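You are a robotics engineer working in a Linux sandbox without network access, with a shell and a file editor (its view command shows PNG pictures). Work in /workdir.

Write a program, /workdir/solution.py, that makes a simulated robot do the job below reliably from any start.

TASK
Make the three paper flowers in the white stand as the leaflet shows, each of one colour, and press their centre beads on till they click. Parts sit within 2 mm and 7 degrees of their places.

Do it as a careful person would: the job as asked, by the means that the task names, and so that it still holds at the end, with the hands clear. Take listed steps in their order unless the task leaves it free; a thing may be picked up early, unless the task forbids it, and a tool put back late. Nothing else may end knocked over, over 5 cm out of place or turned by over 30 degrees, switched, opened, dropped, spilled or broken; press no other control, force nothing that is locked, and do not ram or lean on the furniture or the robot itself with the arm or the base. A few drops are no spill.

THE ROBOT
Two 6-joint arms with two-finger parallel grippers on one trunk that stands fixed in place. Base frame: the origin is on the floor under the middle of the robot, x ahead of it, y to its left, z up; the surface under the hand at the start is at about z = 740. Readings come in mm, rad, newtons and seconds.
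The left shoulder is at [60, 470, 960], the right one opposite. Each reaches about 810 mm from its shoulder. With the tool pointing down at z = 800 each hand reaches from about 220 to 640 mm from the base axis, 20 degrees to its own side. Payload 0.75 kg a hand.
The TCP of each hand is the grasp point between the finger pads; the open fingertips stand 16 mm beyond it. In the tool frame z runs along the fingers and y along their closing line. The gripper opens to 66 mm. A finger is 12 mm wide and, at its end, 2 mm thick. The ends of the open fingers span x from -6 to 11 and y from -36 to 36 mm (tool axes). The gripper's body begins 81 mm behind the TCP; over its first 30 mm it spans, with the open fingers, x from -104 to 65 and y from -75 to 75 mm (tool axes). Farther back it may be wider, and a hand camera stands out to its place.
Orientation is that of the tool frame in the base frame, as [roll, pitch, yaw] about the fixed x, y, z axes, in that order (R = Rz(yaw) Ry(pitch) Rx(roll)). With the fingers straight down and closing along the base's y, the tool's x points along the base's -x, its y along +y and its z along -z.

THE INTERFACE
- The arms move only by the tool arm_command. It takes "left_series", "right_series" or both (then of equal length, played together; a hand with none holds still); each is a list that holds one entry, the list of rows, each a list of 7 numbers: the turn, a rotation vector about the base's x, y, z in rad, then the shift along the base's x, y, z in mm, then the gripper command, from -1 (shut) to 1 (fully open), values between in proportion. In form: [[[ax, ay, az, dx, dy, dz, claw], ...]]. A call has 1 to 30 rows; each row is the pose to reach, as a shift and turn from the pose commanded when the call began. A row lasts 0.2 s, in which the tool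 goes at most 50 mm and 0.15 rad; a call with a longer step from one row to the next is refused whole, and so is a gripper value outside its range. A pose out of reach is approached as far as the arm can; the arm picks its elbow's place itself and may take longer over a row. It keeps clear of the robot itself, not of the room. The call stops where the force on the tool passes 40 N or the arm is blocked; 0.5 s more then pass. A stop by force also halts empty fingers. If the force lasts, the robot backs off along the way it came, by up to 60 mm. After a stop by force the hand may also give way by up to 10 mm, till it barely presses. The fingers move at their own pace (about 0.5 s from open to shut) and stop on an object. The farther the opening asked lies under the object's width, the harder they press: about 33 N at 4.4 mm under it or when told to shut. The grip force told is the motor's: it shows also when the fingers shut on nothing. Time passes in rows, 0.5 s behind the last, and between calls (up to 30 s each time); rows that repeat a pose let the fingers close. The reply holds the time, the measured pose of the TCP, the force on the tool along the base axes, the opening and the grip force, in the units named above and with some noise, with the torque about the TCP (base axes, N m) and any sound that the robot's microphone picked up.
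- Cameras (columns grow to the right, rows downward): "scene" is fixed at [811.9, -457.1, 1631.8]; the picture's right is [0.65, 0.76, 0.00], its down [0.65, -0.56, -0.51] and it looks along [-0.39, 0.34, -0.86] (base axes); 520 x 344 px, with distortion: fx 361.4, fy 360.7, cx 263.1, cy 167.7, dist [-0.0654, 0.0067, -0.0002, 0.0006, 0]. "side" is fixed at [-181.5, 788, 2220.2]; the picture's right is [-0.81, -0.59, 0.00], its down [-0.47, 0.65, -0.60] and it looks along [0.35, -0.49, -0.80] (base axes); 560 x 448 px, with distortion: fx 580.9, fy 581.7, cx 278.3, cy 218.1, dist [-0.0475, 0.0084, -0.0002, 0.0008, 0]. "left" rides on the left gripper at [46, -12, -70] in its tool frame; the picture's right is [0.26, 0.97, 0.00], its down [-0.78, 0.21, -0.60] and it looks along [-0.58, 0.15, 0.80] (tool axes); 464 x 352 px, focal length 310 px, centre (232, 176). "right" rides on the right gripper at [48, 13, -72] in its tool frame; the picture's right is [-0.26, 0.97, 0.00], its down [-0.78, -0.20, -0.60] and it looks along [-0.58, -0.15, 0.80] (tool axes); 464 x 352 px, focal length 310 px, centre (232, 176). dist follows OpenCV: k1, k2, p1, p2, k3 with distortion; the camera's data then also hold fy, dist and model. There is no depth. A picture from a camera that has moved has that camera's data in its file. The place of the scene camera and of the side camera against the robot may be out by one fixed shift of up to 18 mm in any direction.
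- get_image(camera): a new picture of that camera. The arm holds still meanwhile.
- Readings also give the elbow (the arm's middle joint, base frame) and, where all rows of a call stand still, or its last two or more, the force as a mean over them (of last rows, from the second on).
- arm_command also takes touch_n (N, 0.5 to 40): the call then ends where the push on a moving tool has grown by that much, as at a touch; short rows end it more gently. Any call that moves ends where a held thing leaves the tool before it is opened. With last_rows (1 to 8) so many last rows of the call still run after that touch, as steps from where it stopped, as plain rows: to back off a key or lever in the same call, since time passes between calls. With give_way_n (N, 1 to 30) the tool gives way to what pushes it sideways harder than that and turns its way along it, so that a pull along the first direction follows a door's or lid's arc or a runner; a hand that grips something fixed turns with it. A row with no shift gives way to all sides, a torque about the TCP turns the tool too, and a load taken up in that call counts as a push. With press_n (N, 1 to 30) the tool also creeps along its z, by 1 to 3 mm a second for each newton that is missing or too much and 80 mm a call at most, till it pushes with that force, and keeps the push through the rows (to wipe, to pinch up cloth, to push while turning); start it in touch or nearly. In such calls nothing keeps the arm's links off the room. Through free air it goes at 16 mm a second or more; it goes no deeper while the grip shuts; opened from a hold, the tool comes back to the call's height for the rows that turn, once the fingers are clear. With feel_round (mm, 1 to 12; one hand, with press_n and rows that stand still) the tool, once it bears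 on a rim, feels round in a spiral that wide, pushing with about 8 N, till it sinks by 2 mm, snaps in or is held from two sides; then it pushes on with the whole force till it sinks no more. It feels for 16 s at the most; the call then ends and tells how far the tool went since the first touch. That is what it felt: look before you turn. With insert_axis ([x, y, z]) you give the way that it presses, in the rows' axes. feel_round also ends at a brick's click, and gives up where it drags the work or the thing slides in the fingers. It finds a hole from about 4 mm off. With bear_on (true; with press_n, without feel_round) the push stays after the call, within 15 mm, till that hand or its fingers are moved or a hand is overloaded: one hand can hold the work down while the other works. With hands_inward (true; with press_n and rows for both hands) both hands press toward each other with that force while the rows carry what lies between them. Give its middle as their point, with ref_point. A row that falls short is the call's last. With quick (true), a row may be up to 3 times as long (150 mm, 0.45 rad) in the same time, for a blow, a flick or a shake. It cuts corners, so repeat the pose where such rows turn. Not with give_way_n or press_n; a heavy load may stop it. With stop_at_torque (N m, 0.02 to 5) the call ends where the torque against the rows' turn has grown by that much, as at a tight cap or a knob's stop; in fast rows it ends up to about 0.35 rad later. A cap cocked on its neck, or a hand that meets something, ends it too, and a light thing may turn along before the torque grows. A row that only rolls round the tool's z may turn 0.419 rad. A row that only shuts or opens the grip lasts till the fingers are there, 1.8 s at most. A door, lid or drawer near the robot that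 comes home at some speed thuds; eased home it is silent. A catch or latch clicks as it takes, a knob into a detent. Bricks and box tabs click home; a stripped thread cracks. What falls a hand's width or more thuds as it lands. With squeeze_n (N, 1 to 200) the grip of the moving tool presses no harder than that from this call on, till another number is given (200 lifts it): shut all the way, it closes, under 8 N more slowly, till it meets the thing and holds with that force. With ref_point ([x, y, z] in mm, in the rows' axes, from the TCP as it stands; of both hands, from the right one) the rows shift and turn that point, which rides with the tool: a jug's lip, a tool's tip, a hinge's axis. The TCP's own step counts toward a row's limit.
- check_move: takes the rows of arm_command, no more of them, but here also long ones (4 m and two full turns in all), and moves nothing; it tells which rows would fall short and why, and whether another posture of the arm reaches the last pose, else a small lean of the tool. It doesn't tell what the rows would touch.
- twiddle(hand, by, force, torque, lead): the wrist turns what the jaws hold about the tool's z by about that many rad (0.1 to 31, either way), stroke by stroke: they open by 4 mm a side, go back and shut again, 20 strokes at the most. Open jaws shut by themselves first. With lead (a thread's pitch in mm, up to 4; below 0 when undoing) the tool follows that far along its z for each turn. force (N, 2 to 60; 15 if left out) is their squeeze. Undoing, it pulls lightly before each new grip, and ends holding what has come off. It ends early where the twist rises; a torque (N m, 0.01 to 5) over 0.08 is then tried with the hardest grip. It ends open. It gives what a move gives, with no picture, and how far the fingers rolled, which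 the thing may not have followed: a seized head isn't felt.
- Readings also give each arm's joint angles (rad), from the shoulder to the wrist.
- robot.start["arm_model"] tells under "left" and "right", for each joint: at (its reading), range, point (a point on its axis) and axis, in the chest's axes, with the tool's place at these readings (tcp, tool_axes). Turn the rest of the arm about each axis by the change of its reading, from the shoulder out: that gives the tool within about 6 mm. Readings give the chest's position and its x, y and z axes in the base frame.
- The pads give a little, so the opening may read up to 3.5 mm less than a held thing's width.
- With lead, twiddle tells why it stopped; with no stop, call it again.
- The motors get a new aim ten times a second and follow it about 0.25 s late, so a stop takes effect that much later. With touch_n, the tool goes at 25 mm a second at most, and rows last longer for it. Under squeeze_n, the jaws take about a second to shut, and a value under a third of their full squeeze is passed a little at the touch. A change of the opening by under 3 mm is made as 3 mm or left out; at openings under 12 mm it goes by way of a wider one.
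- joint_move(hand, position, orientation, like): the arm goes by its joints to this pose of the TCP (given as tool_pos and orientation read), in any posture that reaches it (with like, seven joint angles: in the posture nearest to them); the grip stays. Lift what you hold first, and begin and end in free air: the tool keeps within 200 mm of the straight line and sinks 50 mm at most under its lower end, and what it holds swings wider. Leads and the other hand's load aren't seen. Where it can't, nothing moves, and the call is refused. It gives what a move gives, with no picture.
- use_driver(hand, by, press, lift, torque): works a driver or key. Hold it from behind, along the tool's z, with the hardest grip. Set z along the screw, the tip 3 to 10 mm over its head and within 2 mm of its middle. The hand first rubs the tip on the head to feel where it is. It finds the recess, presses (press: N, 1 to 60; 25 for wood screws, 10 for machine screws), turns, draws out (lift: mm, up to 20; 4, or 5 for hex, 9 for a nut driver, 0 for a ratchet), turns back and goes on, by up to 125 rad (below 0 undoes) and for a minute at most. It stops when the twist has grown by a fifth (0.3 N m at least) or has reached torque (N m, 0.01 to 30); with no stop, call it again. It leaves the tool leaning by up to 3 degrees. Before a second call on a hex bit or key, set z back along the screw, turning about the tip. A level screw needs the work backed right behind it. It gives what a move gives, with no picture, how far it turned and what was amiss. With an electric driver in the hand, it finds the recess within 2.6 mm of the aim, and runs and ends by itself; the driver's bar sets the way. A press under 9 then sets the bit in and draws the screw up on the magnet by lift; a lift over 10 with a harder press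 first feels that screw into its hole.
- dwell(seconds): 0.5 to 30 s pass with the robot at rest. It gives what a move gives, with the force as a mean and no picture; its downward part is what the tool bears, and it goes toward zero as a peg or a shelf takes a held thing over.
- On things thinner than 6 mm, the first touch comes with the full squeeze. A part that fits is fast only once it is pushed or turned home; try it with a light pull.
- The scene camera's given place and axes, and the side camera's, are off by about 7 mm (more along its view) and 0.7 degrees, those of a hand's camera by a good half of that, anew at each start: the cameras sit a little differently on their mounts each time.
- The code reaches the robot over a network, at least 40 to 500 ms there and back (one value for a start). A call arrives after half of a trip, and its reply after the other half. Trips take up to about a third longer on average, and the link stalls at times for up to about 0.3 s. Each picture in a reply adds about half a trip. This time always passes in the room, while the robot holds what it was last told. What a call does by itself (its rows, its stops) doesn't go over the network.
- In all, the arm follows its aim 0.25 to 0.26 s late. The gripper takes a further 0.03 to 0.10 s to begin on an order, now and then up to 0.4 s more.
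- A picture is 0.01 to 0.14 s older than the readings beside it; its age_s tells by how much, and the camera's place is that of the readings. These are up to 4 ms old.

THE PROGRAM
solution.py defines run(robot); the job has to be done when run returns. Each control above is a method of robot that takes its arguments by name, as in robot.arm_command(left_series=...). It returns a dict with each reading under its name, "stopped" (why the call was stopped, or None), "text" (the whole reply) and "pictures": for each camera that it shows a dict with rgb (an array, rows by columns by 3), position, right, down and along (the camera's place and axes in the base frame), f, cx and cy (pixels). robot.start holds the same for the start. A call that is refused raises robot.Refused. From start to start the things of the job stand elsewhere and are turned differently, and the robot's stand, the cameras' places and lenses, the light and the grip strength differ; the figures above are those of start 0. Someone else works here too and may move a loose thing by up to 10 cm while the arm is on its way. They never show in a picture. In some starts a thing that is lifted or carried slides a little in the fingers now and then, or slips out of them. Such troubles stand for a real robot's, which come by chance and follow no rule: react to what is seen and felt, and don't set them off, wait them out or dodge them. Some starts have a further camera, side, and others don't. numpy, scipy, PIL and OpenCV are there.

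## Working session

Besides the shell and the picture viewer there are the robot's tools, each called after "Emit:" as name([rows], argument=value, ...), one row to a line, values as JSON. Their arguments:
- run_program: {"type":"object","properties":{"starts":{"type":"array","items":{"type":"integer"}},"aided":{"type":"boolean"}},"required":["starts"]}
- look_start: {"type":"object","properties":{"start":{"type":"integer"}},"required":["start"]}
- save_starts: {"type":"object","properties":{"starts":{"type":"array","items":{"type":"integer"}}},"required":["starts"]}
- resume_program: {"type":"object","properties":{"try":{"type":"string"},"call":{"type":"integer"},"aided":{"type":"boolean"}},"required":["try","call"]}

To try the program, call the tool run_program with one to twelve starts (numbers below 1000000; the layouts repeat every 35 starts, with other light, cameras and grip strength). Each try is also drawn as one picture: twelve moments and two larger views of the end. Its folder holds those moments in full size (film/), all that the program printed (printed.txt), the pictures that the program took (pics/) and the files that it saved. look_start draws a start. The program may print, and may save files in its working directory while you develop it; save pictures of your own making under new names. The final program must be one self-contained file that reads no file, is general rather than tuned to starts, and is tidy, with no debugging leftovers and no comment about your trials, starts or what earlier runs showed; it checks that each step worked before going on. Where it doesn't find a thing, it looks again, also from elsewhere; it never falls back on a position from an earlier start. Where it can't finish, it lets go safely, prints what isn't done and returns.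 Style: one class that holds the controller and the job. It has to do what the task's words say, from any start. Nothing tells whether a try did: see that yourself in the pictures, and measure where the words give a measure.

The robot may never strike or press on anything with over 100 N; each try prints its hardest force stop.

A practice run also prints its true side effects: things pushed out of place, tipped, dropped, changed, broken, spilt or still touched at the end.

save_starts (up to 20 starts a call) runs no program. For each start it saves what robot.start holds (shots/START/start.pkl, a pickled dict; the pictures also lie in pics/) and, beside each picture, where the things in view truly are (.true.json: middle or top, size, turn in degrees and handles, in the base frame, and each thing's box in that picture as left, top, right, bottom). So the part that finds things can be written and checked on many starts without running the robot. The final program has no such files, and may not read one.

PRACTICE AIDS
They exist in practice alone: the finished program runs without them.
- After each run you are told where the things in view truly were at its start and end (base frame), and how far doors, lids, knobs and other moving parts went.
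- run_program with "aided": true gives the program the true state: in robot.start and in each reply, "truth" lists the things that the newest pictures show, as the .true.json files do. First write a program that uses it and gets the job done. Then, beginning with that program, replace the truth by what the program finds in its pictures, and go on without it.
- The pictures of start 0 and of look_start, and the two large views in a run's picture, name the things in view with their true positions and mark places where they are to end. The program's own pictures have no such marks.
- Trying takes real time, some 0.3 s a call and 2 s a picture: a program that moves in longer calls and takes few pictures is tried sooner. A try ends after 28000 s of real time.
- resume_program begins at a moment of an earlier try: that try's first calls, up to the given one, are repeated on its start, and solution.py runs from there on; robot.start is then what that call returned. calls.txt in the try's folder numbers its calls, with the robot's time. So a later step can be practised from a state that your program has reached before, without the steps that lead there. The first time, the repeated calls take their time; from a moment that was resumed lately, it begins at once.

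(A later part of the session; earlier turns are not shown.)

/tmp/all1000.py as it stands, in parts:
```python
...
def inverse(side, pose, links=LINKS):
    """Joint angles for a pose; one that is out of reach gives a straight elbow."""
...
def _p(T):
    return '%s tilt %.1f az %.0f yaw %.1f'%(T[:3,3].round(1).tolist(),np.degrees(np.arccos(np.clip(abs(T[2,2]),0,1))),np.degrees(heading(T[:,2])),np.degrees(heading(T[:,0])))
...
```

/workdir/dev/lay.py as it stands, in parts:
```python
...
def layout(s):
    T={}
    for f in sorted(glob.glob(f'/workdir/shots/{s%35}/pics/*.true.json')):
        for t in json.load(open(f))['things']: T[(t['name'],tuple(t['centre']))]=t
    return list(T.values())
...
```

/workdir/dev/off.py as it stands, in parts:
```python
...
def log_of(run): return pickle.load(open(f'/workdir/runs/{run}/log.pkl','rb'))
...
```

```bash
cd /workdir && sed -n '/bead pink/,$p' runs/026_start7/trace.txt | cut -c1-230 | head -90;  echo ....; sed -n 630,690p runs/026_start3/trace.txt | cut -c1-200
```

```text
== call 792 t 1542 bead pink
   pic 180 call 795 right views_of
   pic 181 call 797 right views_of
loose brown [ 378. -134.] bead 0.054
== call 797 t 1555 bead pink
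plan bead right cost 1.3 take 0.1 grasp 0 direct
   pic 182 call 799 right pick
check bead [377.7, -134.3, 740.0] tilt 0.0 az 0 yaw 0.2 -> [377.7, -134.4, 740.0] tilt 0.0 az 0 yaw 0.2 0.014
shut bead right 14.0 miss [-0.7  0.5  0.5] [384.5, -138.4, 760.6] tilt 30.0 az 150 yaw 150.2
   pic 183 call 805 right pick
load bead moved [-0.4 -0.2  0. ] turn [0. 0. 0.] miss 0.020 shown 0.81 14.0
== call 805 t 1571 bead pink
travel right 980 2.0 431
   pic 184 call 807 right peek
load bead moved [-0.2  0.1  0. ] turn [-0. -0.  0.] miss 0.022 shown 0.80 14.0
pin score 0.6
sight [-0.1 -0.9  0. ]
  lowered 7 [ 0.2  0.1 -0.6]
  lowered 4 [-0.1  0.2  1. ]
  lowered 2 [-0.1  0.1  0.4]
  lowered 0 [-0.4  0.1  0.3]
  lowered -2 [-0.2 -0.2 -0.3]
  lowered -4.5 [ 0.1  0.1 -1.3]
   pic 185 call 817 right went_in
load bead moved [ 0.1 -0.   0. ] turn [-0. -0. -0.] miss 0.040 shown 0.81 14.0
  lowered -9.2 [0.3 0.7 0.6]
press 3 False [ 0.8  0.3 -0.1] [-4.6, -5.0, 4.0] 13.6
press 6 False [ 1.7 -0.5 -0.3] [-1.1, -1.6, 7.5] 13.6
press 9 False [ 2.6 -2.2 -1.1] [-2.1, -2.4, 10.3] 13.6
press 12 False [ 3.1 -3.1 -2. ] [-0.7, -0.7, 13.2] 13.6
  [824] heard: snap
press 15 False [ 2.8 -3.4 -3.2] [2.4, 3.2, 16.7] 13.6
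press 18 False [ 1.9 -4.4 -3.4] [-1.0, 1.7, 20.5] 13.6
press 21 False [-0.1 -5.6 -3.9] [-3.8, -2.7, 20.0] 13.6
press 24 False [-0.1 -5.8 -4. ] [1.6, 3.5, 26.1] 13.6
press 27 False [ 0.3 -5.9 -4.1] [1.7, 4.1, 31.4] 13.6
press 30 False [-0.  -6.2 -4.3] [7.2, 8.2, 33.8] 13.6
press 33 False [-0.8 -7.5 -4.4] [-1.1, 2.4, 35.2] 13.6
press 36 False [-1.  -7.7 -4.4] [4.3, 8.3, 37.8] 13.6
  [832] heard: pop
  [832] stops so far: 1, the hardest at 44 N
  [832] stopped in row 2 (right hand): the force on the tool passed its limit at 44 N (the readings are from after the stop); the commanded pose is now the measured one
Trouble: the right arm stopped (stopped in row 2 (right hand): the force on the tool passed its limit at 44 N (the readings are from after the stop); the commanded pose is now the measured one).
  [833] stops so far: 1, the hardest at 44 N
  [834] stops so far: 1, the hardest at 44 N
== call 834 t 1615 bead pink
  [835] stops so far: 1, the hardest at 44 N
  [836] stops so far: 1, the hardest at 44 N
   pic 186 call 837 right peek
load bead moved [-0.3  0.4  0. ] turn [0. 0. 0.] miss 0.015 shown 0.79 14.0
pin score 0.64
sight [ 0.6 -1.   0. ]
  [838] stops so far: 1, the hardest at 44 N
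  [839] stops so far: 1, the hardest at 44 N
  [840] stops so far: 1, the hardest at 44 N
  [841] stops so far: 1, the hardest at 44 N
  [842] stops so far: 1, the hardest at 44 N
  lowered 7 [ 1.  -0.2  0.1]
  [843] stops so far: 1, the hardest at 44 N
  [844] stops so far: 1, the hardest at 44 N
  [845] stops so far: 1, the hardest at 44 N
  [846] stops so far: 1, the hardest at 44 N
  lowered 4 [0.2 0.2 0.5]
  [847] stops so far: 1, the hardest at 44 N
  [848] stops so far: 1, the hardest at 44 N
  [849] stops so far: 1, the hardest at 44 N
  lowered 2 [ 0.2 -0.1  0.6]
  [850] stops so far: 1, the hardest at 44 N
  lowered 0 [ 0.2  0.3 -0.5]
  [851] stops so far: 1, the hardest at 44 N
  lowered -2 [0.1 0.2 1.4]
  [852] stops so far: 1, the hardest at 44 N
  lowered -4.5 [1.  0.9 2.8]
   pic 187 call 853 right went_in
load bead moved [ 0.2 -0.   0. ] turn [-0. -0.  0.] miss 0.023 shown 0.79 14.0
  [854] stops so far: 1, the hardest at 44 N
  lowered -9.2 [2.8 3.2 5.6]
  [855] stops so far: 1, the hardest at 44 N
  [856] stops so far: 1, the hardest at 44 N
press 3 False [ 1.8 -0.3  5.5] [-3.1, -2.3, 7.3] 14.0
  [857] stops so far: 1, the hardest at 44 N
press 6 False [ 4.1 -1.3  5.6] [3.1, 2.4, 11.0] 14.0
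  [858] stops so far: 1, the hardest at 44 N
press 9 False [ 3.4 -2.5  4.1] [-1.7, 0.7, 15.1] 14.0
  [859] stops so far: 1, the hardest at 44 N
press 12 False [ 1.7 -7.3 -3.6] [0.8, -0.7, 14.7] 12.0
  [860] stops so far: 1, the hardest at 44 N
press 15 False [ 2.3 -7.8 -3.8] [1.4, 2.5, 16.9] 12.0
  [861] stops so far: 1, the hardest at 44 N
press 18 False [ 1.  -9.2 -4. ] [-3.3, -1.5, 19.0] 12.0
....
   pic 116 call 588 right views_of
loose brown [ 488. -196.] bead 0.004
== call 588 t 1066 bead purple
plan bead right cost 9.6 take 0.2 grasp 20 relay
travel right 830 9.2 457
   pic 117 call 591 right pick
check bead [480.3, -193.5, 755.5] tilt 90.0 az -15 yaw -15.1 -> [480.7, -193.1, 755.5] tilt 90.0 az -15 yaw -15.1 0.02
shut bead right 14.3 miss [-0.2 -0.4 -0.7] [495.2, -197.0, 766.5] tilt 20.0 az 165 yaw 164.9
   pic 118 call 596 right pick
load bead moved [ 0.5 -0.  -0. ] turn [ 0. -0.  0.] miss 0.026 shown 0.87 14.3
== call 596 t 1083 bead purple
put down [308.0, -152.0, 740.0] tilt 0.0 az 0 yaw 0.0 [304.2, -145.7, 761.6] tilt 46.5 az -60 yaw 120.0 9.3
travel right 830 3.3 517
== call 601 t 1093 bead purple
travel right 830 2.5 358
   pic 119 call 603 right views_of
   pic 120 call 605 right views_of
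loose brown [ 306. -146.] bead 0.031
== call 605 t 1100 bead purple
plan bead right cost 1.6 take 0.1 grasp 0 direct
   pic 121 call 607 right pick
check bead [306.4, -146.9, 740.0] tilt 0.0 az 0 yaw -0.1 -> [306.5, -146.8, 740.0] tilt 0.0 az 0 yaw -0.1 0.041
shut bead right 14.1 miss [ 0.3  0.4 -0.1] [314.1, -144.8, 760.6] tilt 30.0 az -165 yaw -165.1
   pic 122 call 613 right pick
load bead moved [0.4 0.2 0. ] turn [0. 0. 0.] miss 0.032 shown 0.80 14.1
== call 613 t 1111 bead purple
travel right 830 0.8 452
   pic 123 call 616 right peek
load bead moved [-0.1 -0.   0. ] turn [-0.  0. -0.] miss 0.026 shown 0.81 14.1
pin score 0.62
sight [-0.6 -0.3  0. ]
  lowered 7 [ 0.4  0.8 -1.1]
  lowered 4 [0.8 0.8 1.9]
  lowered 2 [ 0.3  0.5 -0.1]
  lowered 0 [0.7 0.8 1.6]
  lowered -2 [0.7 0.6 1.6]
  lowered -4.5 [ 0.8  0.9 -0.4]
   pic 124 call 633 right went_in
load bead moved [0.  0.1 0. ] turn [-0. -0.  0.] miss 0.063 shown 0.81 14.1
  lowered -9.2 [0.7 0.9 1.5]
press 3 False [-0.1  0.5  1. ] [2.6, 2.8, 5.2] 13.9
press 6 False [-2.4  0.6  0.9] [3.8, 3.3, 6.9] 13.9
press 9 False [-3.9 -0.   0.6] [1.6, 0.5, 9.8] 13.9
press 12 False [-6.   0.4 -0.2] [3.3, 3.9, 12.2] 13.9
press 15 False [-7.9 -1.3 -2.3] [5.8, 3.2, 14.6] 13.9
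  [641] heard: snap
press 18 False [-8.4 -2.7 -3.7] [-2.2, -3.5, 16.7] 13.9
press 21 False [-8.7 -3.  -3.6] [-0.9, -3.3, 17.6] 13.9
press 24 False [-9.3 -3.8 -3.8] [2.2, 2.0, 19.7] 13.9
press 27 False [-9.7 -3.9 -4. ] [0.6, -2.1, 23.1] 13.9
press 30 False [-10.2  -3.9  -4.2] [1.6, -1.6, 26.9] 13.9
press 33 False [-10.8  -4.4  -4.4] [0.2, -2.1, 30.5] 13.9
press 36 False [-10.9  -4.5  -4.4] [4.5, 3.1, 33.3] 13.9
press 39 False [-11.   -4.8  -4.5] [6.6, 3.5, 37.2] 13.9
   pic 125 call 649 right cap
REFUSED arm_command row 1 steps farther than a row can; nothing moved
Trouble: row 1 steps farther than a row can; nothing moved.
REFUSED arm_command row 1 steps farther than a row can; nothing moved
Trouble: row 1 steps farther than a row can; nothing moved.
REFUSED arm_command row 1 steps farther than a row can; nothing moved
Trouble: row 1 steps farther than a row can; nothing moved.
```

```bash
cd /workdir && cat > dev/y2.py <<'EOF'
exec(open('/workdir/dev/off.py').read())
run=sys.argv[1]; a,b=int(sys.argv[2]),int(sys.argv[3])
_,log,notes=log_of(run)
for n in notes:
    if a<=n['call']<=b:
        r=log[n['call']-1][2]
        print(n['call'],n['side'],'goal',_p(n['goal']),'m0',n['m0'].round(1),'m1',n['m1'].round(1),'rest',n['rest'],'F',None if isinstance(r,str) else r[n['side']+'_ft_force'],'q',n['j1'].round(2), 'lead',(n['j1']-inverse(n['side'],n['aim'])).round(3))
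EOF
python3 dev/y2.py 026_start0 548 554; python3 dev/y2.py 026_start9 484 491; grep -n "get round the collar" -B8 runs/026_start0/trace.txt | head -40 | cut -c1-200;  grep -n "get round the collar" -B8 runs/026_start9/trace.txt | head -40 | cut -c1-200; grep -n "get round the collar" -B6 runs/026_start5/trace.txt | head -40 | cut -c1-200
```

```text
549 right goal [338.6, -152.5, 774.6] tilt 30.0 az -75 yaw -74.8 m0 [ 2.1 -5.  57.6] m1 [ 4.5 -4.4 30.1] rest 1 F [-3.1, -5.2, 2.7] q [ 1.   -0.67  1.28 -0.32  1.32 -0.62] lead [-0.01 -0.08  0.03  0.01  0.07 -0.04]
550 right goal [338.6, -152.5, 774.6] tilt 30.0 az -75 yaw -74.8 m0 [ 4.5 -4.4 30.1] m1 [ 5.  -1.7 31.2] rest 1 F [1.0, -1.3, 2.6] q [ 1.   -0.68  1.28 -0.32  1.32 -0.61] lead [-0.02 -0.08  0.01  0.01  0.07 -0.04]
551 right goal [338.6, -152.5, 760.6] tilt 30.0 az -75 yaw -74.8 m0 [ 5.  -1.7 45.2] m1 [ 3.7 -1.5 31.1] rest 1 F [0.5, 1.0, 2.7] q [ 1.   -0.65  1.29 -0.33  1.28 -0.6 ] lead [-0.02 -0.08  0.02  0.01  0.07 -0.04]
552 right goal [338.6, -152.5, 760.6] tilt 30.0 az -75 yaw -74.8 m0 [ 3.7 -1.5 31.1] m1 [ 3.2 -2.3 30.2] rest 1 F [-1.0, -3.0, 1.4] q [ 1.   -0.65  1.28 -0.33  1.29 -0.6 ] lead [-0.02 -0.08  0.03  0.01  0.07 -0.04]
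553 right goal [338.6, -152.5, 760.6] tilt 30.0 az -75 yaw -74.8 m0 [ 3.2 -2.3 30.2] m1 [ 1.2 -3.  29. ] rest 1 F [-2.2, -4.9, 0.8] q [ 1.   -0.64  1.29 -0.32  1.29 -0.6 ] lead [-0.02 -0.08  0.04  0.01  0.06 -0.04]
554 right goal [339.6, -155.4, 824.4] tilt 30.9 az -74 yaw -74.7 m0 [  0.   0. -35.] m1 [ 3.3  2.7 34. ] rest 1 F [3.5, 4.3, -3.0] q [ 1.   -0.77  1.26 -0.32  1.42 -0.64] lead [-0.01 -0.04 -0.01  0.01  0.08 -0.04]
486 right goal [530.4, -245.7, 781.9] tilt 50.0 az -48 yaw 132.2 m0 [-3.3 -2.6 41.6] m1 [-4.7 -3.1 10.5] rest 1 F [-3.9, -3.4, 2.6] q [ 0.74 -0.52  1.23 -0.99  1.16  2.03] lead [ 0.   -0.05  0.06  0.01 -0.   -0.01]
487 right goal [530.4, -245.7, 781.9] tilt 50.0 az -48 yaw 132.2 m0 [-4.7 -3.1 10.5] m1 [-3.2 -3.   9.6] rest 1 F [-4.7, -4.0, 2.2] q [ 0.74 -0.52  1.23 -1.    1.16  2.03] lead [ 0.01 -0.04  0.06  0.01 -0.   -0.01]
488 right goal [530.4, -245.7, 767.9] tilt 50.0 az -48 yaw 132.2 m0 [-3.2 -3.  23.6] m1 [-4.3 -4.3  7.9] rest 1 F [0.5, 0.2, 1.1] q [ 0.74 -0.49  1.24 -1.02  1.13  2.08] lead [ 0.01 -0.05  0.06  0.01 -0.01 -0.  ]
489 right goal [530.4, -245.7, 767.9] tilt 50.0 az -48 yaw 132.2 m0 [-4.3 -4.3  7.9] m1 [-4.9 -5.   7.8] rest 1 F [-3.9, -4.3, 2.5] q [ 0.74 -0.49  1.24 -1.01  1.13  2.08] lead [ 0.   -0.05  0.08  0.   -0.01  0.01]
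490 right goal [530.4, -245.7, 767.9] tilt 50.0 az -48 yaw 132.2 m0 [-4.9 -5.   7.8] m1 [-5.1 -5.3  8.1] rest 1 F [-4.0, -3.2, 1.8] q [ 0.74 -0.49  1.24 -1.01  1.14  2.07] lead [ 0.   -0.05  0.08  0.   -0.01  0.01]
491 right goal [525.1, -250.8, 810.9] tilt 50.9 az -48 yaw 131.4 m0 [  0.   0. -35.] m1 [-1.9 -1.  14.4] rest 1 F [2.0, 1.7, -2.7] q [ 0.74 -0.61  1.27 -0.98  1.19  2.  ] lead [-0.   -0.02  0.05  0.01 -0.01 -0.  ]
254-travel right 930 1.2 708
255-  [270] right hand out of reach, approached as far as the arm can: row 18 (row 18: the arm would meet the robot's body; short by 11.0 mm and 0.0 rad)
256-  [271] right hand out of reach, approached as far as the arm can: row 3 (row 3: the arm would meet the robot's body; short by 4.0 mm and 0.0 rad)
257-  [273] right hand out of reach, approached as far as the arm can: row 10 (row 10: the arm would meet the robot's body; short by 4.0 mm and 0.0 rad)
258-== call 276 t 581 collar purple
259-plan collar right cost 0.3 take 0.2 grasp 0 direct
260-   pic 62 call 278 right pick
261-check collar [332.0, 40.0, 740.0] tilt 0.0 az 0 yaw 30.0 -> [332.0, 37.0, 740.0] tilt 0.0 az 0 yaw 30.3 0.005
262:Trouble: the fingers don't get round the collar.
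263-== call 284 t 596 collar purple
264-   pic 63 call 286 right views_of
265-   pic 64 call 288 right views_of
266-loose green [332.  34.] collar 0.04
267-== call 288 t 601 collar purple
268-plan collar right cost 0.3 take 0.2 grasp 0 direct
269-   pic 65 call 290 right pick
270-check collar [332.0, 36.9, 740.0] tilt 0.0 az 0 yaw 30.3 -> [332.3, 37.4, 740.0] tilt 0.0 az 0 yaw 30.3 0.008
271:Trouble: the fingers don't get round the collar.
--
273-   pic 66 call 298 right views_of
274-   pic 67 call 300 right views_of
275-loose green [332.  36.] collar 0.042
276-== call 300 t 623 collar purple
277-plan collar right cost 0.3 take 0.2 grasp 0 direct
278-   pic 68 call 302 right pick
279-check collar [331.9, 37.1, 740.0] tilt 0.0 az 0 yaw 30.4 -> [332.2, 37.2, 740.0] tilt 0.0 az 0 yaw 30.2 0.008
280-  [307] right hand out of reach, approached as far as the arm can: row 5 (row 5: the arm would meet the robot's body; short by 3.0 mm and 0.0 rad)
281:Trouble: the fingers don't get round the collar.
282-== call 308 t 640 collar purple
283-   pic 69 call 310 right views_of
284-   pic 70 call 312 right views_of
285-loose green [332.  36.] collar 0.04
286-== call 312 t 644 collar purple
287-plan collar right cost 0.3 take 0.2 grasp 0 direct
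288-   pic 71 call 314 right pick
289-check collar [331.9, 37.0, 740.0] tilt 0.0 az 0 yaw 30.3 -> [332.3, 37.3, 740.0] tilt 0.0 az 0 yaw 30.3 0.008
290:Trouble: the fingers don't get round the collar.
291-== call 320 t 662 collar purple
292-   pic 72 call 322 right views_of
293-   pic 73 call 324 right views_of
227-   pic 57 call 240 right views_of
228-loose green [ 758. -304.] collar 0.04
229-== call 240 t 448 collar purple
230-plan collar right cost 10.0 take 3.5 grasp 10 relay
231-   pic 58 call 242 right pick
232-check collar [758.1, -302.9, 744.6] tilt 0.0 az 0 yaw 13.6 -> [758.3, -302.6, 744.6] tilt 0.0 az 0 yaw 13.3 0.036
233-  [243] right hand out of reach, approached as far as the arm can: row 3 (row 3: joint 2 at its end (1 is at the shoulder); short by 13.0 mm and 0.0 rad)
234-  [245] right hand out of reach, approached as far as the arm can: row 5 (row 5: joint 2 at its end (1 is at the shoulder); short by 8.0 mm and 0.0 rad)
235:Trouble: the fingers don't get round the collar.
236-== call 248 t 462 collar purple
237-   pic 59 call 250 right views_of
238-loose green [ 758. -302.] collar 0.034
239-== call 250 t 463 collar purple
240-plan collar right cost 10.7 take 4.2 grasp 10 relay
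241-travel right 830 2.2 547
242-   pic 60 call 254 right pick
243-check collar [757.6, -302.1, 740.0] tilt 0.0 az 0 yaw 14.5 -> [757.6, -301.7, 740.0] tilt 0.0 az 0 yaw 14.4 0.027
244:Trouble: the fingers don't get round the collar.
245-== call 260 t 487 collar purple
246-   pic 61 call 262 right views_of
247-loose green [ 756. -306.] collar 0.026
248-== call 262 t 489 collar purple
249-plan collar right cost 10.5 take 4.0 grasp 10 relay
250-travel right 830 6.2 553
251-   pic 62 call 266 right pick
252-check collar [756.7, -305.3, 740.0] tilt 0.0 az 0 yaw 13.0 -> [756.9, -305.6, 740.0] tilt 0.0 az 0 yaw 12.8 0.037
253:Trouble: the fingers don't get round the collar.
254-== call 272 t 515 collar purple
255-   pic 63 call 274 right views_of
256-loose green [ 756. -304.] collar 0.032
257-== call 274 t 516 collar purple
258-plan collar right cost 8.8 take 2.3 grasp 10 relay
259-   pic 64 call 276 right pick
260-check collar [755.5, -304.8, 744.7] tilt 0.0 az 0 yaw 12.6 -> [755.8, -304.7, 744.7] tilt 0.0 az 0 yaw 12.6 0.038
261:Trouble: the fingers don't get round the collar.
262-== call 282 t 530 collar purple
263-   pic 65 call 284 right views_of
264-loose green [ 754. -304.] collar 0.034
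265-== call 284 t 532 collar purple
266-plan collar right cost 10.3 take 3.8 grasp 10 relay
174-planted [-1.3 -0.6  0. ]
175-== call 179 t 379 collar pink
176-plan collar right cost 1.5 take 1.4 grasp 0 direct
177-travel right 930 2.0 430
178-   pic 49 call 181 right pick
179-check collar [461.7, -161.9, 740.0] tilt 0.0 az 0 yaw 40.8 -> [461.8, -161.5, 740.0] tilt 0.0 az 0 yaw 40.8 0.041
180:Trouble: the fingers don't get round the collar.
--
186-loose green [ 464. -160.] collar 0.053
187-== call 191 t 401 collar pink
188-plan collar right cost 1.5 take 1.4 grasp 0 direct
189-travel right 830 2.0 296
190-   pic 52 call 193 right pick
191-check collar [462.0, -161.7, 740.0] tilt 0.0 az 0 yaw 40.7 -> [461.9, -161.5, 740.0] tilt 0.0 az 0 yaw 40.7 0.038
192:Trouble: the fingers don't get round the collar.
```

```bash
cd /workdir && sed -n 150,232p runs/026_start9/trace.txt | cut -c1-200; cat runs/026_start9/printed.txt | head -60 | cut -c1-200; ls runs/026_start9
```

```text
travel right 930 2.0 679
   pic 46 call 157 right peek
load collar moved [-0.1  0.   0. ] turn [ 0. -0.  0.] miss 0.037 shown 0.91 53.4
pin score 0.73
sight [-0.4 -0.5  0. ]
  lowered 7 [ 0.2 -0.4 -0.7]
  lowered 4 [ 0.1 -0.4 -0.7]
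  lowered 2 [ 0.1 -0.4  1.3]
  lowered 0 [0.3 0.7 1.3]
  lowered -2 [0.4 0.5 0.6]
  lowered -4.5 [0.3 0.4 0.3]
   pic 47 call 166 right went_in
load collar moved [-0.1  0.   0. ] turn [-0. -0. -0.] miss 0.034 shown 0.34 53.4
pin score 0.92
pin offset [0.1 0.3 0. ]
  lowered -9.1 [0.6 0.9 2.2]
  lowered -13.8 [0.1 0.5 0.2]
  lowered -18.4 [-0.1 -0.1  0.8]
  lowered -23.0 [0.  0.6 1.1]
   pic 48 call 171 right went_in
load collar moved [-0.  -0.1  0. ] turn [-0.  -0.  -0.1] miss 0.029 shown 0.26 53.4
pin score 0.9
pin offset [-0.5 -0.3  0. ]
== call 173 t 318 collar pink
   pic 49 call 174 right check_petals
== call 174 t 318 collar purple
plan collar right cost 0.5 take 0.2 grasp 0 direct
travel right 980 3.6 671
   pic 50 call 177 right pick
check collar [458.5, -141.2, 740.0] tilt 0.0 az 0 yaw 17.8 -> [458.1, -141.1, 740.0] tilt 0.0 az 0 yaw 17.5 0.032
shut collar right 53.4 miss [ 0.7 -0.4  0.4] [460.5, -148.8, 757.4] tilt 30.0 az 108 yaw 107.5
   pic 51 call 185 right pick
load collar moved [-0.1  0.2  0. ] turn [0.  0.  0.1] miss 0.023 shown 0.92 53.4
== call 185 t 341 collar purple
   pic 52 call 188 right peek
load collar moved [-0.1  0.   0. ] turn [ 0. -0. -0.] miss 0.032 shown 0.91 53.4
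pin score 0.61
sight [-1.  -4.6  0. ]
  lowered 7 [-0.4  0.2 -0.3]
  lowered 4 [-0.2  0.2  0.9]
  lowered 2 [-0.1  0.4  0.6]
  lowered 0 [-0.3  0.7  1.1]
  lowered -2 [0.6 1.3 3.3]
  lowered -4.5 [1.9 2.1 4.7]
   pic 53 call 199 right went_in
load collar moved [0.1 0.1 0. ] turn [ 0. -0. -0.] miss 0.037 shown 0.37 53.8
Trouble: the collar missed the pin.
== call 201 t 372 collar purple
   pic 54 call 203 right peek
load collar moved [-0.1 -0.   0. ] turn [ 0. -0.  0.] miss 0.042 shown 0.92 53.4
pin score 0.62
sight [-0.8 -0.5  0. ]
  lowered 7 [-0.1  0.7  1.1]
  lowered 4 [-0.   0.5  1.1]
  lowered 2 [-0.1 -0.1 -0.2]
  lowered 0 [-0.3  0.4  0.5]
  lowered -2 [1.5 1.1 2.3]
  lowered -4.5 [1.4 0.5 1.5]
   pic 55 call 217 right went_in
load collar moved [0.2 1.3 4.9] turn [ 7.4 -4.2  0.5] miss 0.019 shown 0.35 53.1
Trouble: the collar missed the pin.
== call 219 t 407 collar purple
travel right 930 4.8 540
   pic 56 call 222 right peek
load collar moved [-0.1 -0.1 -0. ] turn [-0.   0.   0.1] miss 0.025 shown 0.77 52.2
pin score 0.64
sight [-1.2  1.3  0. ]
  lowered 7 [ 0.3 -0.6  0.2]
  lowered 4 [ 1.6 -0.6  1.8]
  lowered 2 [ 0.1 -0.3  0.3]
  [233] stopped in row 2 (right hand): the held thing left the tool; the commanded pose is now the measured one
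Trouble: the right arm stopped (stopped in row 2 (right hand): the held thing left the tool; the commanded pose is now the measured one).
A collar has left the hand.
== call 236 t 438 collar purple
Trouble: no grasp is found for a green collar.
== call 237 t 443 collar purple
travel right 830 8.3 290
   pic 57 call 240 right views_of
loose green [ 758. -304.] collar 0.04
== call 240 t 448 collar purple
plan collar right cost 10.0 take 3.5 grasp 10 relay
   pic 58 call 242 right pick
check collar [758.1, -302.9, 744.6] tilt 0.0 az 0 yaw 13.6 -> [758.3, -302.6, 744.6] tilt 0.0 az 0 yaw 13.3 0.036
Trouble: the fingers don't get round the bead.
Trouble: the fingers don't get round the bead.
Trouble: the fingers don't get round the bead.
calls 596 pics 134 clock 1063.5 real s 2307 cpu 160
Not done: the collar of the purple flower.
base.pkl
calls.txt
film
film.png
log.pkl
marks.pkl
pics
printed.txt
shots.pkl
solution.py
trace.txt
```

View /workdir/start0/pics/000_scene.png

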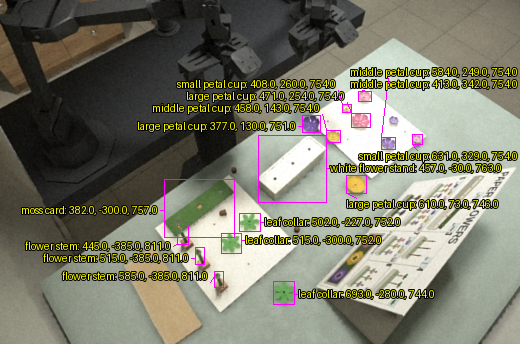

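```bash
cd /workdir && cat dev/lay.py; ls shots | tr '\n' ' '; cat > dev/y3.py <<'EOF'
exec(open('/workdir/dev/off.py').read())
for st in range(35):
    L=layout(st)
    if st==0: print(L)
EOF
python3 dev/y3.py | cut -c1-1500
```

```text
import json,glob,numpy as np
def layout(s):
    T={}
    for f in sorted(glob.glob(f'/workdir/shots/{s%35}/pics/*.true.json')):
        for t in json.load(open(f))['things']: T[(t['name'],tuple(t['centre']))]=t
    return list(T.values())
if __name__=='__main__':
  for s in range(35):
    L=layout(s); st=[t for t in L if 'stand' in t['name']]; cd=[t for t in L if 'card' in t['name']]
    if not st: print(s,'no stand'); continue
    c=np.array(st[0]['centre'][:2]); y=st[0]['yaw']; u=np.array([np.cos(np.radians(y)),np.sin(np.radians(y))])
    o=f"{s:2d} ({c[0]:.0f},{c[1]:4.0f}) y{y:4.0f}"
    for sh in([60,470],[60,-470]):
        o+='  | '+' '.join('%3.0f'%np.linalg.norm(c+k*66*u-sh) for k in(-1,0,1))+' w%3.0f'%min(np.linalg.norm(c+k*115*u-sh) for k in(-1,1))
    far=[(t['name'].split()[0],round(min(np.linalg.norm(np.array(t['centre'][:2])-sh) for sh in([60,470],[60,-470])))) for t in L]
    print(o,cd and (cd[0]['centre'][:2],cd[0]['yaw']),[f for f in far if f[1]>660],[(t['name'].split()[0],t['tilt']) for t in L if t['tilt']>8])
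0 1 10 11 12 13 14 15 16 17 18 19 2 20 21 22 23 24 25 26 27 28 29 3 30 31 32 33 34 4 5 6 7 8 9 # notes (dev only)
[{'name': 'white flower stand', 'centre': [457.0, -30.0, 763.0], 'size': [210.0, 68.0, 47.0], 'yaw': -87.0, 'tilt': 0, 'foot_top_z': [740.0, 787.0], 'box': [233, 206, 288, 266]}, {'name': 'moss card', 'centre': [382.0, -300.0, 757.0], 'size': [196.0, 54.0, 3.0], 'yaw': -90.0, 'tilt': 0, 'foot_top_z': [756.0, 759.0], 'box': [305, 169, 350, 214]}, {'name': 'flower stem', 'centre': [585.0, -385.0, 811.0], 'size': [14.0, 14.0, 126.0], 'yaw': -90.0, 'tilt': 0, 'foot_top_z': [748.0, 874.0], 'box': [290, 128, 294, 147]}, {'name': 'leaf collar', 'centre': [693.0, -280.0, 744.0], 'size': [54.0, 47.0, 8.0], 'yaw': -164.0, 'tilt': 0, 'foot_top_z': [740.0, 748.0], 'box': [241, 150, 256, 161]}, {'name': 'large petal cup', 'centre': [471.0, 254.0, 754.0], 'size': [56.0, 52.0, 13.0], 'yaw': 89.0, 'tilt': 0, 'foot_top_z': [748.0, 761.0], 'box': [189, 289, 208, 306]}, {'name': 'middle petal cup', 'centre': [413.0, 342.0, 754.0], 'size': [43.0, 40.0, 13.0], 'yaw': -77.0, 'tilt': 0, 'foot_top_z': [748.0, 761.0], 'box': [186, 324, 202, 339]}, {'name': 'small petal cup', 'centre': [631.0, 329.0, 754.0], 'size': [31.0, 29.0, 12.0], 'yaw': 91.0, 'tilt': 0, 'foot_top_z': [748.0, 760.0], 'box': [134, 284, 144, 293]}, {'name': 'flower stem', 'centre': [515.0, -385.0, 811.0], 'size': [14.0, 14.0, 126.0], 'yaw': -90.0, 'tilt': 0, 'foot_top_z': [748.0, 874.0], 'box': [307, 133, 311, 146]}, {'name': 'leaf collar', 'centre': [515.0, -300.0, 752.0], 'size': [54.0, 47.0, 8.0], 'yaw': -90.0, 'tilt': 0, 'foot_
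```

```bash
cd /workdir && python3 dev/lay.py | cut -c1-220; cat dev/fake.py
```

```text
 0 (457, -30) y -87  | 586 638 693 w549  | 641 593 548 w518 ([382.0, -300.0], -90.0) [('leaf', 661), ('large', 678)] [('large', 27)]
 1 (431,  81) y -89  | 491 538 588 w460  | 719 664 611 w574 ([332.0, -200.0], -90.0) [('small', 674)] [('large', 31)]
 2 (378, -76) y 171  | 676 632 592 w566  | 542 506 477 w460 ([332.0, -350.0], -90.0) [('small', 663)] []
 3 (483,   3) y 164  | 687 630 575 w536  | 666 635 609 w594 ([352.0, -304.0], -90.0) [('small', 671)] []
 4 (470,  41) y 156  | 655 593 533 w489  | 675 655 642 w636 ([382.0, -250.0], -90.0) [('large', 688)] []
 5 (483, -32) y  -5  | 611 656 705 w581  | 570 609 652 w544 ([332.0, -300.0], -90.0) [('large', 700)] [('leaf', 29)]
 6 (433,  22) y -88  | 532 583 636 w497  | 670 617 568 w533 ([332.0, -250.0], -90.0) [] []
 7 (415, -24) y-158  | 627 608 596 w592  | 628 570 514 w473 ([382.0, -300.0], -90.0) [('leaf', 703)] [('large', 20)]
 8 (497, -19) y  70  | 689 656 627 w610  | 568 628 689 w525 ([382.0, -300.0], -90.0) [('large', 698)] [('leaf', 26), ('small', 50)]
 9 (428, -23) y 175  | 661 615 573 w545  | 619 579 544 w523 ([382.0, -300.0], -90.0) [('leaf', 714), ('large', 689)] [('middle', 25)]
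10 (481,  64) y  66  | 611 585 566 w556  | 616 680 744 w569 ([332.0, -200.0], -90.0) [] [('large', 19)]
11 (412,   3) y-172  | 620 585 556 w539  | 638 590 545 w515 ([339.0, -253.0], -89.0) [] [('leaf', 29)]
12 (436, -79) y  43  | 678 665 659 w658  | 477 542 608 w428 ([332.0, -350.0], -90.0) [('small', 661)] []
13 (480, -75) y -90  | 637 688 741 w601  | 624 577 534 w505 ([371.0, -353.0], -90.0) [('large', 665), ('middle', 698)] []
14 (466,  80) y -24  | 501 563 625 w456  | 673 684 701 w668 ([332.0, -200.0], -90.0) [('leaf', 683)] []
15 (492, -54) y-157  | 701 679 663 w656  | 662 600 539 w494 ([382.0, -300.0], -90.0) [] [('small', 20), ('large', 10)]
16 (414,  78) y  81  | 572 528 489 w465  | 593 652 713 w549 ([382.0, -200.0], -90.0) [('leaf', 691)] []
17 (470,  76) y  52  | 579 569 566 w569  | 617 683 749 w568 ([332.0, -200.0], -90.0) [] [('large', 33)]
18 (496,  79) y  47  | 588 586 591 w595  | 635 701 767 w587 ([382.0, -200.0], -90.0) [('leaf', 677)] []
19 (365, -50) y 169  | 648 603 561 w534  | 550 519 495 w482 ([332.0, -350.0], -90.0) [] []
20 (455, -89) y -90  | 632 684 739 w594  | 597 549 505 w476 ([317.0, -356.0], -89.0) [] []
21 (399,  41) y -91  | 497 547 599 w464  | 670 613 559 w520 ([332.0, -250.0], -90.0) [] [('leaf', 10), ('middle', 30)]
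22 (500, -12) y-148  | 668 653 644 w642  | 699 635 571 w524 ([332.0, -300.0], -90.0) [('large', 670)] [('middle', 32)]
23 (480,  40) y   5  | 562 601 645 w536  | 616 661 708 w586 ([332.0, -250.0], -90.0) [] []
24 (497,   7) y-155  | 660 637 619 w610  | 708 647 586 w542 ([332.0, -300.0], -90.0) [('small', 672)] []
25 (325, -61) y  -6  | 561 593 631 w540  | 461 487 521 w447 ([282.0, -300.0], -90.0) [] []
26 (422, 105) y-177  | 560 514 473 w446  | 720 679 644 w620 ([374.0, -203.0], -89.0) [] [('large', 30)]
27 (464, -55) y-146  | 670 662 662 w665  | 644 579 515 w467 ([367.0, -309.0], -88.0) [] [('middle', 33), ('large', 19)]
28 (449,  63) y-148  | 580 563 553 w551  | 722 660 599 w555 ([382.0, -250.0], -90.0) [('leaf', 680), ('small', 669)] []
29 (462, -20) y -98  | 591 634 680 w562  | 659 603 550 w512 ([382.0, -300.0], -90.0) [] [('large', 27)]
30 (436,   5) y-152  | 614 598 589 w587  | 667 606 546 w503 ([332.0, -300.0], -90.0) [('leaf', 719), ('large', 690)] []
31 (411,  -2) y-160  | 610 588 573 w566  | 641 585 531 w493 ([382.0, -300.0], -90.0) [] [('small', 10), ('middle', 31)]
32 (475, -38) y   7  | 623 656 693 w603  | 549 599 652 w515 ([332.0, -350.0], -90.0) [('small', 698)] [('leaf', 33)]
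33 (470, 105) y -39  | 483 549 615 w434  | 713 706 705 w709 ([332.0, -200.0], -90.0) [] []
34 (479, 101) y  10  | 520 558 602 w495  | 662 708 757 w630 ([332.0, -200.0], -90.0) [('leaf', 678)] []
"""A kinematic stand-in for the robot with drawn pictures, to catch bugs in the flow. usage: fake.py start seed mishap_rate"""
exec(open('/workdir/dev/off.py').read())
import copy
RGB={'purple':(.55,.42,.78),'pink':(.95,.55,.7),'yellow':(.95,.82,.3),'green':(.3,.45,.25),'brown':(.36,.24,.17)}
PIN=make_shape([rings((2.5,100),(2.5,125.3),(1.8,126))]); HOLE=make_shape([ring(4.1,-1),ring(4.1,-1.1)][:1]+[rings((4.1,-1),(4.1,-1.1))]); SINK=make_shape([rings((4.9,0),(4.9,-.1))])
class Fake:
    class Refused(Exception): pass
    def __init__(s,F,seed,rate):
        s.F=F; s.rng=np.random.default_rng(seed); s.rate=rate; s.aim={h:a.aim for h,a in F.arms.items()}; s.q={h:a.joints for h,a in F.arms.items()}; s.w={h:66. for h in SIDES}; s.t=0
        s.parts=[Record(kind=p.kind,colour=p.colour,pose=shifted(p.pose,s.rng.normal(size=3)*[.7,.7,0]),placed=False) for p in F.parts]; s.stand=shifted(F.stand.pose,[1.5,-1,0]); s.held={h:None for h in SIDES}; s.start=s.rep(); s.worst=[]
    def tool(s,h): return s.F.tool_pose(h,s.q[h])
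    def rep(s,stopped=None,text=''):
        r={'stopped':stopped,'text':text+(stopped or ''),'clock':s.t}
        for h in SIDES:
            T=forward(h,s.q[h]); r[h+'_tool_pos']=list(T[:3,3]); r[h+'_joint angles']=joint_readings(h,s.q[h]); r[h+'_grip_width']=s.w[h]; r[h+'_ft_force']=[0,0,0]
        return r
    def near_axis(s,p):
        for c,x,d in FLOWERS:
            foot=s.stand@frame([x,0,-d])
            if length((p.pose-foot)[:2,3])<3 and p.pose[2,2]>.95: return foot
    def drop(s,h,slip=False):
        p=s.held[h][0]; s.held[h]=None; foot=s.near_axis(p); sh=SHAPES[p.kind]
        if not slip and p.kind=='card' and length((p.pose-s.stand)[:3,3])<9: print('   FAKE card',_p(invert(s.stand)@p.pose)); p.pose=s.stand@frame([0,float(os.environ.get('CARD',0)),-3]); p.placed=True
        elif not slip and foot is not None and p.pose[2,3]<foot[2,3]+(126 if p.kind!='stem' else 35):
            print('   FAKE on',p.kind,_p(invert(foot)@p.pose)); p.pose=frame(apply(foot,STACK[p.kind][0]*UP),rotation(2,heading(p.pose[:,0]))); p.placed=p.kind!='stem'
        else:
            c=apply(p.pose,sh.centre)+(s.rng.normal(size=3)*25 if slip else 0)
            while slip and (s.F.floor_under(c,sh.size/2)==STAND_Z or on_grid(s.F.plain,c[None])[0]<sh.radius): c=c+s.rng.normal(size=3)*15*[1,1,0]; c[:2]=np.clip(c[:2],[300,-400],[650,400])
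            side=p.kind=='stem' or p.kind=='bead' and (p.pose[2,2]<.8 or slip)
            p.pose=resting(sh,c,side_axes(p.kind,s.rng.uniform(0,6.3) if slip else heading(p.pose[:,2])) if side else rotation(2,heading(p.pose[:,0])),s.F.floor_under(c)); print('   FAKE fell',p.kind,_p(p.pose),'side' if side else '')
    def step(s,h,T,jm=False):
        c=inverse(h,T)
        if not(c[2]>0.1 and abs(c[5])<3.1 and c[1]<-.12 and c[4]<2.199): print('   FAKE limit',h,c)
        assert np.abs(c-inverse(h,s.aim[h])).max()<.8 or jm,(c,s.q[h])
        sag,fr=joint_loads(h,s.q[h]); q=after_friction(s.q[h],c,sag+np.outer([-1,1],fr),.2)[0]+s.rng.normal(size=6)*2e-4; s.aim[h]=T; text=''
        if s.held[h]:
            p,g=s.held[h]; pose=s.F.tool_pose(h,q)@g; foot=s.near_axis(p)
            if p.kind=='bead' and foot is not None and pose[2,3]<foot[2,3]+116.8 and p.pose[2,3]>foot[2,3]+110: return 'a click' if pose[2,3]<foot[2,3]+100 else ''
            p.pose=pose
        s.q[h]=q; return text
    def joint_move(s,hand,position,orientation,like): s.step(hand,frame(position,Rotation.from_euler('xyz',orientation).as_matrix()),True); s.t+=2; return s.rep()
    def arm_command(s,**k):
        text=''
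        for h in SIDES:
            if h+'_series' not in k: continue
            a=s.aim[h]; rows=k[h+'_series'][0]; assert 1<=len(rows)<=30
            for r in rows:
                T=frame(a[:3,3]+r[3:6],turn(r[:3])@a[:3,:3]); assert length((T-s.aim[h])[:3,3])<50 and length(turn_between(T,s.aim[h]))<.15,(length((T-s.aim[h])[:3,3]),length(turn_between(T,s.aim[h])))
                far=length((T-s.aim[h])[:3,3])>30; text+=s.step(h,T); w=(r[6]+1)*33; s.t+=.2; tool=s.tool(h)
                if s.held[h] and w>0: s.drop(h)
                if w==0 and not s.held[h] and s.w[h]>0:
                    for p in s.parts:
                        if not p.placed and length(as_balls(p.kind,p.pose)[:,:3]-apply(tool,[3.6,0,11])).min()<(12 if p.kind in ROUND else 14): s.held[h]=(p,invert(tool)@p.pose)
                s.w[h]=GRASPS[s.held[h][0].kind].width-1 if s.held[h] else w
                B=np.concatenate([as_balls(p.kind,p.pose) for p in s.parts if not(s.held[h] and s.held[h][0] is p)]+[s.F.fixtures,as_balls('stand',s.stand)]); B=B[length(B[:,:3]-tool[:3,3])<250]
                if len(B):
                    gap=(hand_gap(apply(invert(tool),B[:,:3]),max(s.w[h],w))-B[:,3]); 
                    if gap.min()<-2.5: print('   FAKE touch %.1f at'%gap.min(),B[np.argmin(gap)],_p(tool))
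                if far and s.rng.random()<s.rate:
                    if s.held[h]: s.drop(h,True); s.w[h]=0; s.aim[h]=forward(h,s.q[h]); return s.rep('the held thing left the tool')
                    p=s.parts[s.rng.integers(19)]; d=s.rng.normal(size=3)*45*[1,1,0]
                    if not p.placed and p.kind not in('card','stem') and on_grid(s.F.plain,(p.pose[:3,3]+d)[None])[0]>SHAPES[p.kind].radius and s.F.floor_under(p.pose[:3,3]+d)==s.F.floor_under(p.pose[:3,3]): p.pose=shifted(p.pose,d); print('   FAKE moved',p.kind,p.colour,d)
        s.t+=.8; return s.rep(None,text)
    def get_image(s,camera):
        h=camera; tool=s.tool(h); shot=Record(pose=tool@s.F.arms[h].model.mount,focal=310.,centre=np.array([231.5,175.5]),image=np.zeros((352,464,3))); im=np.full((352,464,3),.62,np.float32)
        def draw(shape,pose,rgb):
            if apply(invert(shot.pose),apply(pose,shape.hull if hasattr(shape,'hull') else shape.points))[:,2].max()<20: return
            box=window(shot,apply(pose,shape.points),3)
            if min(box[2]-box[0],box[3]-box[1])<3: return
            a=render(shot,shape,pose,box,.6)[...,None]; c=crop(im,box); c[:]=c*(1-a)+a*rgb
        draw(SHAPES['stand'],s.stand,(.95,.95,.95))
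        for x in (-70,0,70): draw(SINK,s.stand@frame([x,0,-3]),(.8,.8,.8)); draw(HOLE,s.stand@frame([x,0,-3]),(.15,.15,.15))
        for b in s.F.blocks: draw(make_shape([b]),frame(),(.8,.63,.45))
        L=[(apply(p.pose,SHAPES[p.kind].centre)[2],SHAPES[p.kind],p.pose,RGB[p.colour]) for p in s.parts]+[(apply(p.pose,[0,0,122])[2],PIN,p.pose,(.9,.78,.58)) for p in s.parts if p.kind=='stem']
        for _,sh,pose,c in sorted(L,key=lambda l:l[0]): draw(sh,pose,c)
        draw(finger_shape(s.w[h]),tool,(.1,.1,.1)); s.t+=.3
        if s.held[h] and s.held[h][0].kind=='stem': draw(make_shape([rings((6,98),(7,100))]),s.held[h][0].pose,RGB['green']); draw(PIN,s.held[h][0].pose,(.9,.78,.58))
        return {'pictures':{h:dict(rgb=np.clip(im*s.F.arms[h].white+s.rng.normal(size=im.shape)*1.5,0,255).astype(np.uint8),f=310.,cx=232,cy=176)},'text':''}
st=int(sys.argv[1]); F=loadF(st,f'/workdir/states/H{st}.pkl'); F.laid=None; K=Fake(F,int(sys.argv[2]),float(sys.argv[3])); F.robot=_Rec(K); F.take_readings(K.start)
d=f'/workdir/runs/fake{st}'; os.makedirs(d,exist_ok=True); os.chdir(d); _work(F); print('placed',sum(p.placed for p in K.parts))
```

```bash
cd /workdir && sed -n '/stem pink/,$p' runs/026_start2/trace.txt | head -90 | cut -c1-160
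```

```text
== call 66 t 142 stem pink
plan stem right cost 0.5 take 0.2 grasp 0 direct
travel right 930 3.0 366
   pic 26 call 68 right pick
pin score 0.54
shut stem right 6.8 miss [ 0.1 -0.1  0. ] [396.3, -424.0, 832.3] tilt 55.0 az -90 yaw -90.0
   pic 27 call 75 right pick
stem found 0.0 0.0 27.7 17.4 1.5
load stem (array([ 0.4, -2.3,  1.1]), array([ 0.7, -0.3, -0. ])) 6.8
== call 75 t 163 stem pink
travel right 880 0.5 457
   pic 28 call 77 right peek
stem found 0.1 0.0 26.4 16.5 0.3
load stem (array([ 1.3, -0.5, -0.4]), array([-0.3, -0.5,  0. ])) 6.8
card hole score 1.27
hole score 0.73
sight [ 0.2 -0.4  0. ]
travel right 880 2.0 201
   pic 29 call 79 right peek
stem found 0.0 0.0 26.3 13.2 1.0
load stem (array([-0.8,  0. ,  0.3]), array([-0. ,  0.3,  0. ])) 6.8
card hole score 1.5
hole score 0.92
sight [-0.1  1.   0. ]
  lowered 9 [0.1 0.2 1.1]
  lowered 5 [-0.2  0.1  0.4]
  lowered 1 [-0.1 -1.  -0.7]
  [86] right hand out of reach, approached as far as the arm can: row 1 (row 1: the arm would meet the robot's body; short by 5.0 mm and 0.0 rad)
  lowered -4.5 [-0.  -0.7  4.5]
   pic 30 call 87 right went_in
stem found 0.2 0.0 16.2 12.3 2.3
load stem (array([ 0.3,  0.3, -0.1]), array([ 0. , -0.1,  0. ])) 6.8
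Trouble: the stem missed its hole.
== call 89 t 189 stem pink
   pic 31 call 91 right peek
stem found 0.1 0.0 27.0 15.9 0.8
load stem (array([-0.1, -0.5, -0. ]), array([-0.2,  0.1, -0. ])) 6.8
card hole score 1.28
hole score 0.87
sight [ 0.2 -0.4  0. ]
travel right 930 3.1 232
   pic 32 call 93 right peek
stem found 0.0 0.0 25.9 13.1 1.2
load stem (array([-0.5,  0. ,  0.2]), array([-0. ,  0.2, -0. ])) 6.8
card hole score 1.53
hole score 0.85
sight [-0.8  0.7  0. ]
  lowered 9 [-0.3 -0.4  1.1]
  lowered 5 [ 0.1 -0.1  1.5]
  lowered 1 [ 0.  -0.5  1.2]
  [103] right hand out of reach, approached as far as the arm can: row 1 (row 1: the arm would meet the robot's body; short by 5.0 mm and 0.0 rad)
  lowered -4.5 [ 0.  -0.1  5.1]
   pic 33 call 104 right went_in
stem found 0.0 0.0 17.9 12.4 2.3
load stem (array([-0.8,  0.4, -0.5]), array([ 0.2,  0.7, -0. ])) 6.8
Trouble: the stem missed its hole.
== call 106 t 217 stem pink
   pic 34 call 108 right peek
stem found 0.0 0.0 26.5 15.6 1.4
load stem (array([ 0.2, -0.3,  0.4]), array([-0.1, -0.3,  0. ])) 6.8
card hole score 1.27
hole score 0.8
sight [ 0.2 -0.9  0. ]
travel right 930 6.5 245
   pic 35 call 110 right peek
stem found 0.0 0.0 25.7 13.3 1.9
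load stem (array([-0. , -0.1,  0.1]), array([-0.1, -0. , -0. ])) 6.8
card hole score 1.36
hole score 0.72
sight [-0.6  1.5  0. ]
  lowered 9 [ 0.2 -0.6  1.9]
  lowered 5 [ 0.3 -0.8  2.1]
  lowered 1 [ 0.1 -0.7  2.7]
  lowered -4.5 [-0.2 -0.2  5.7]
   pic 36 call 122 right went_in
stem found 0.1 0.0 18.1 10.5 1.1
load stem (array([ 1.2,  0.4, -0.1]), array([ 0.2, -0.6,  0. ])) 6.8
Trouble: the stem missed its hole.
== call 124 t 241 stem pink
put down [379.8, -73.2, 766.0] tilt 0.0 az 0 yaw 171.0 [385.1, -79.9, 850.4] tilt 55.7 az 126 yaw 125.9 5.8
   pic 37 call 126 right peek
stem found 0.0 0.0 27.0 16.5 0.9
load stem (array([-0.6, -0.4, -0.1]), array([-0.1,  0.4, -0. ])) 6.8
card hole score 1.3
hole score 0.81
sight [ 0.2 -0.7  0. ]
travel right 930 5.4 209
   pic 38 call 128 right peek
stem found 0.0 0.0 23.5 14.4 1.6
load stem (array([-0.3, -0. ,  0.3]), array([-0.1,  0.1,  0. ])) 6.8
```

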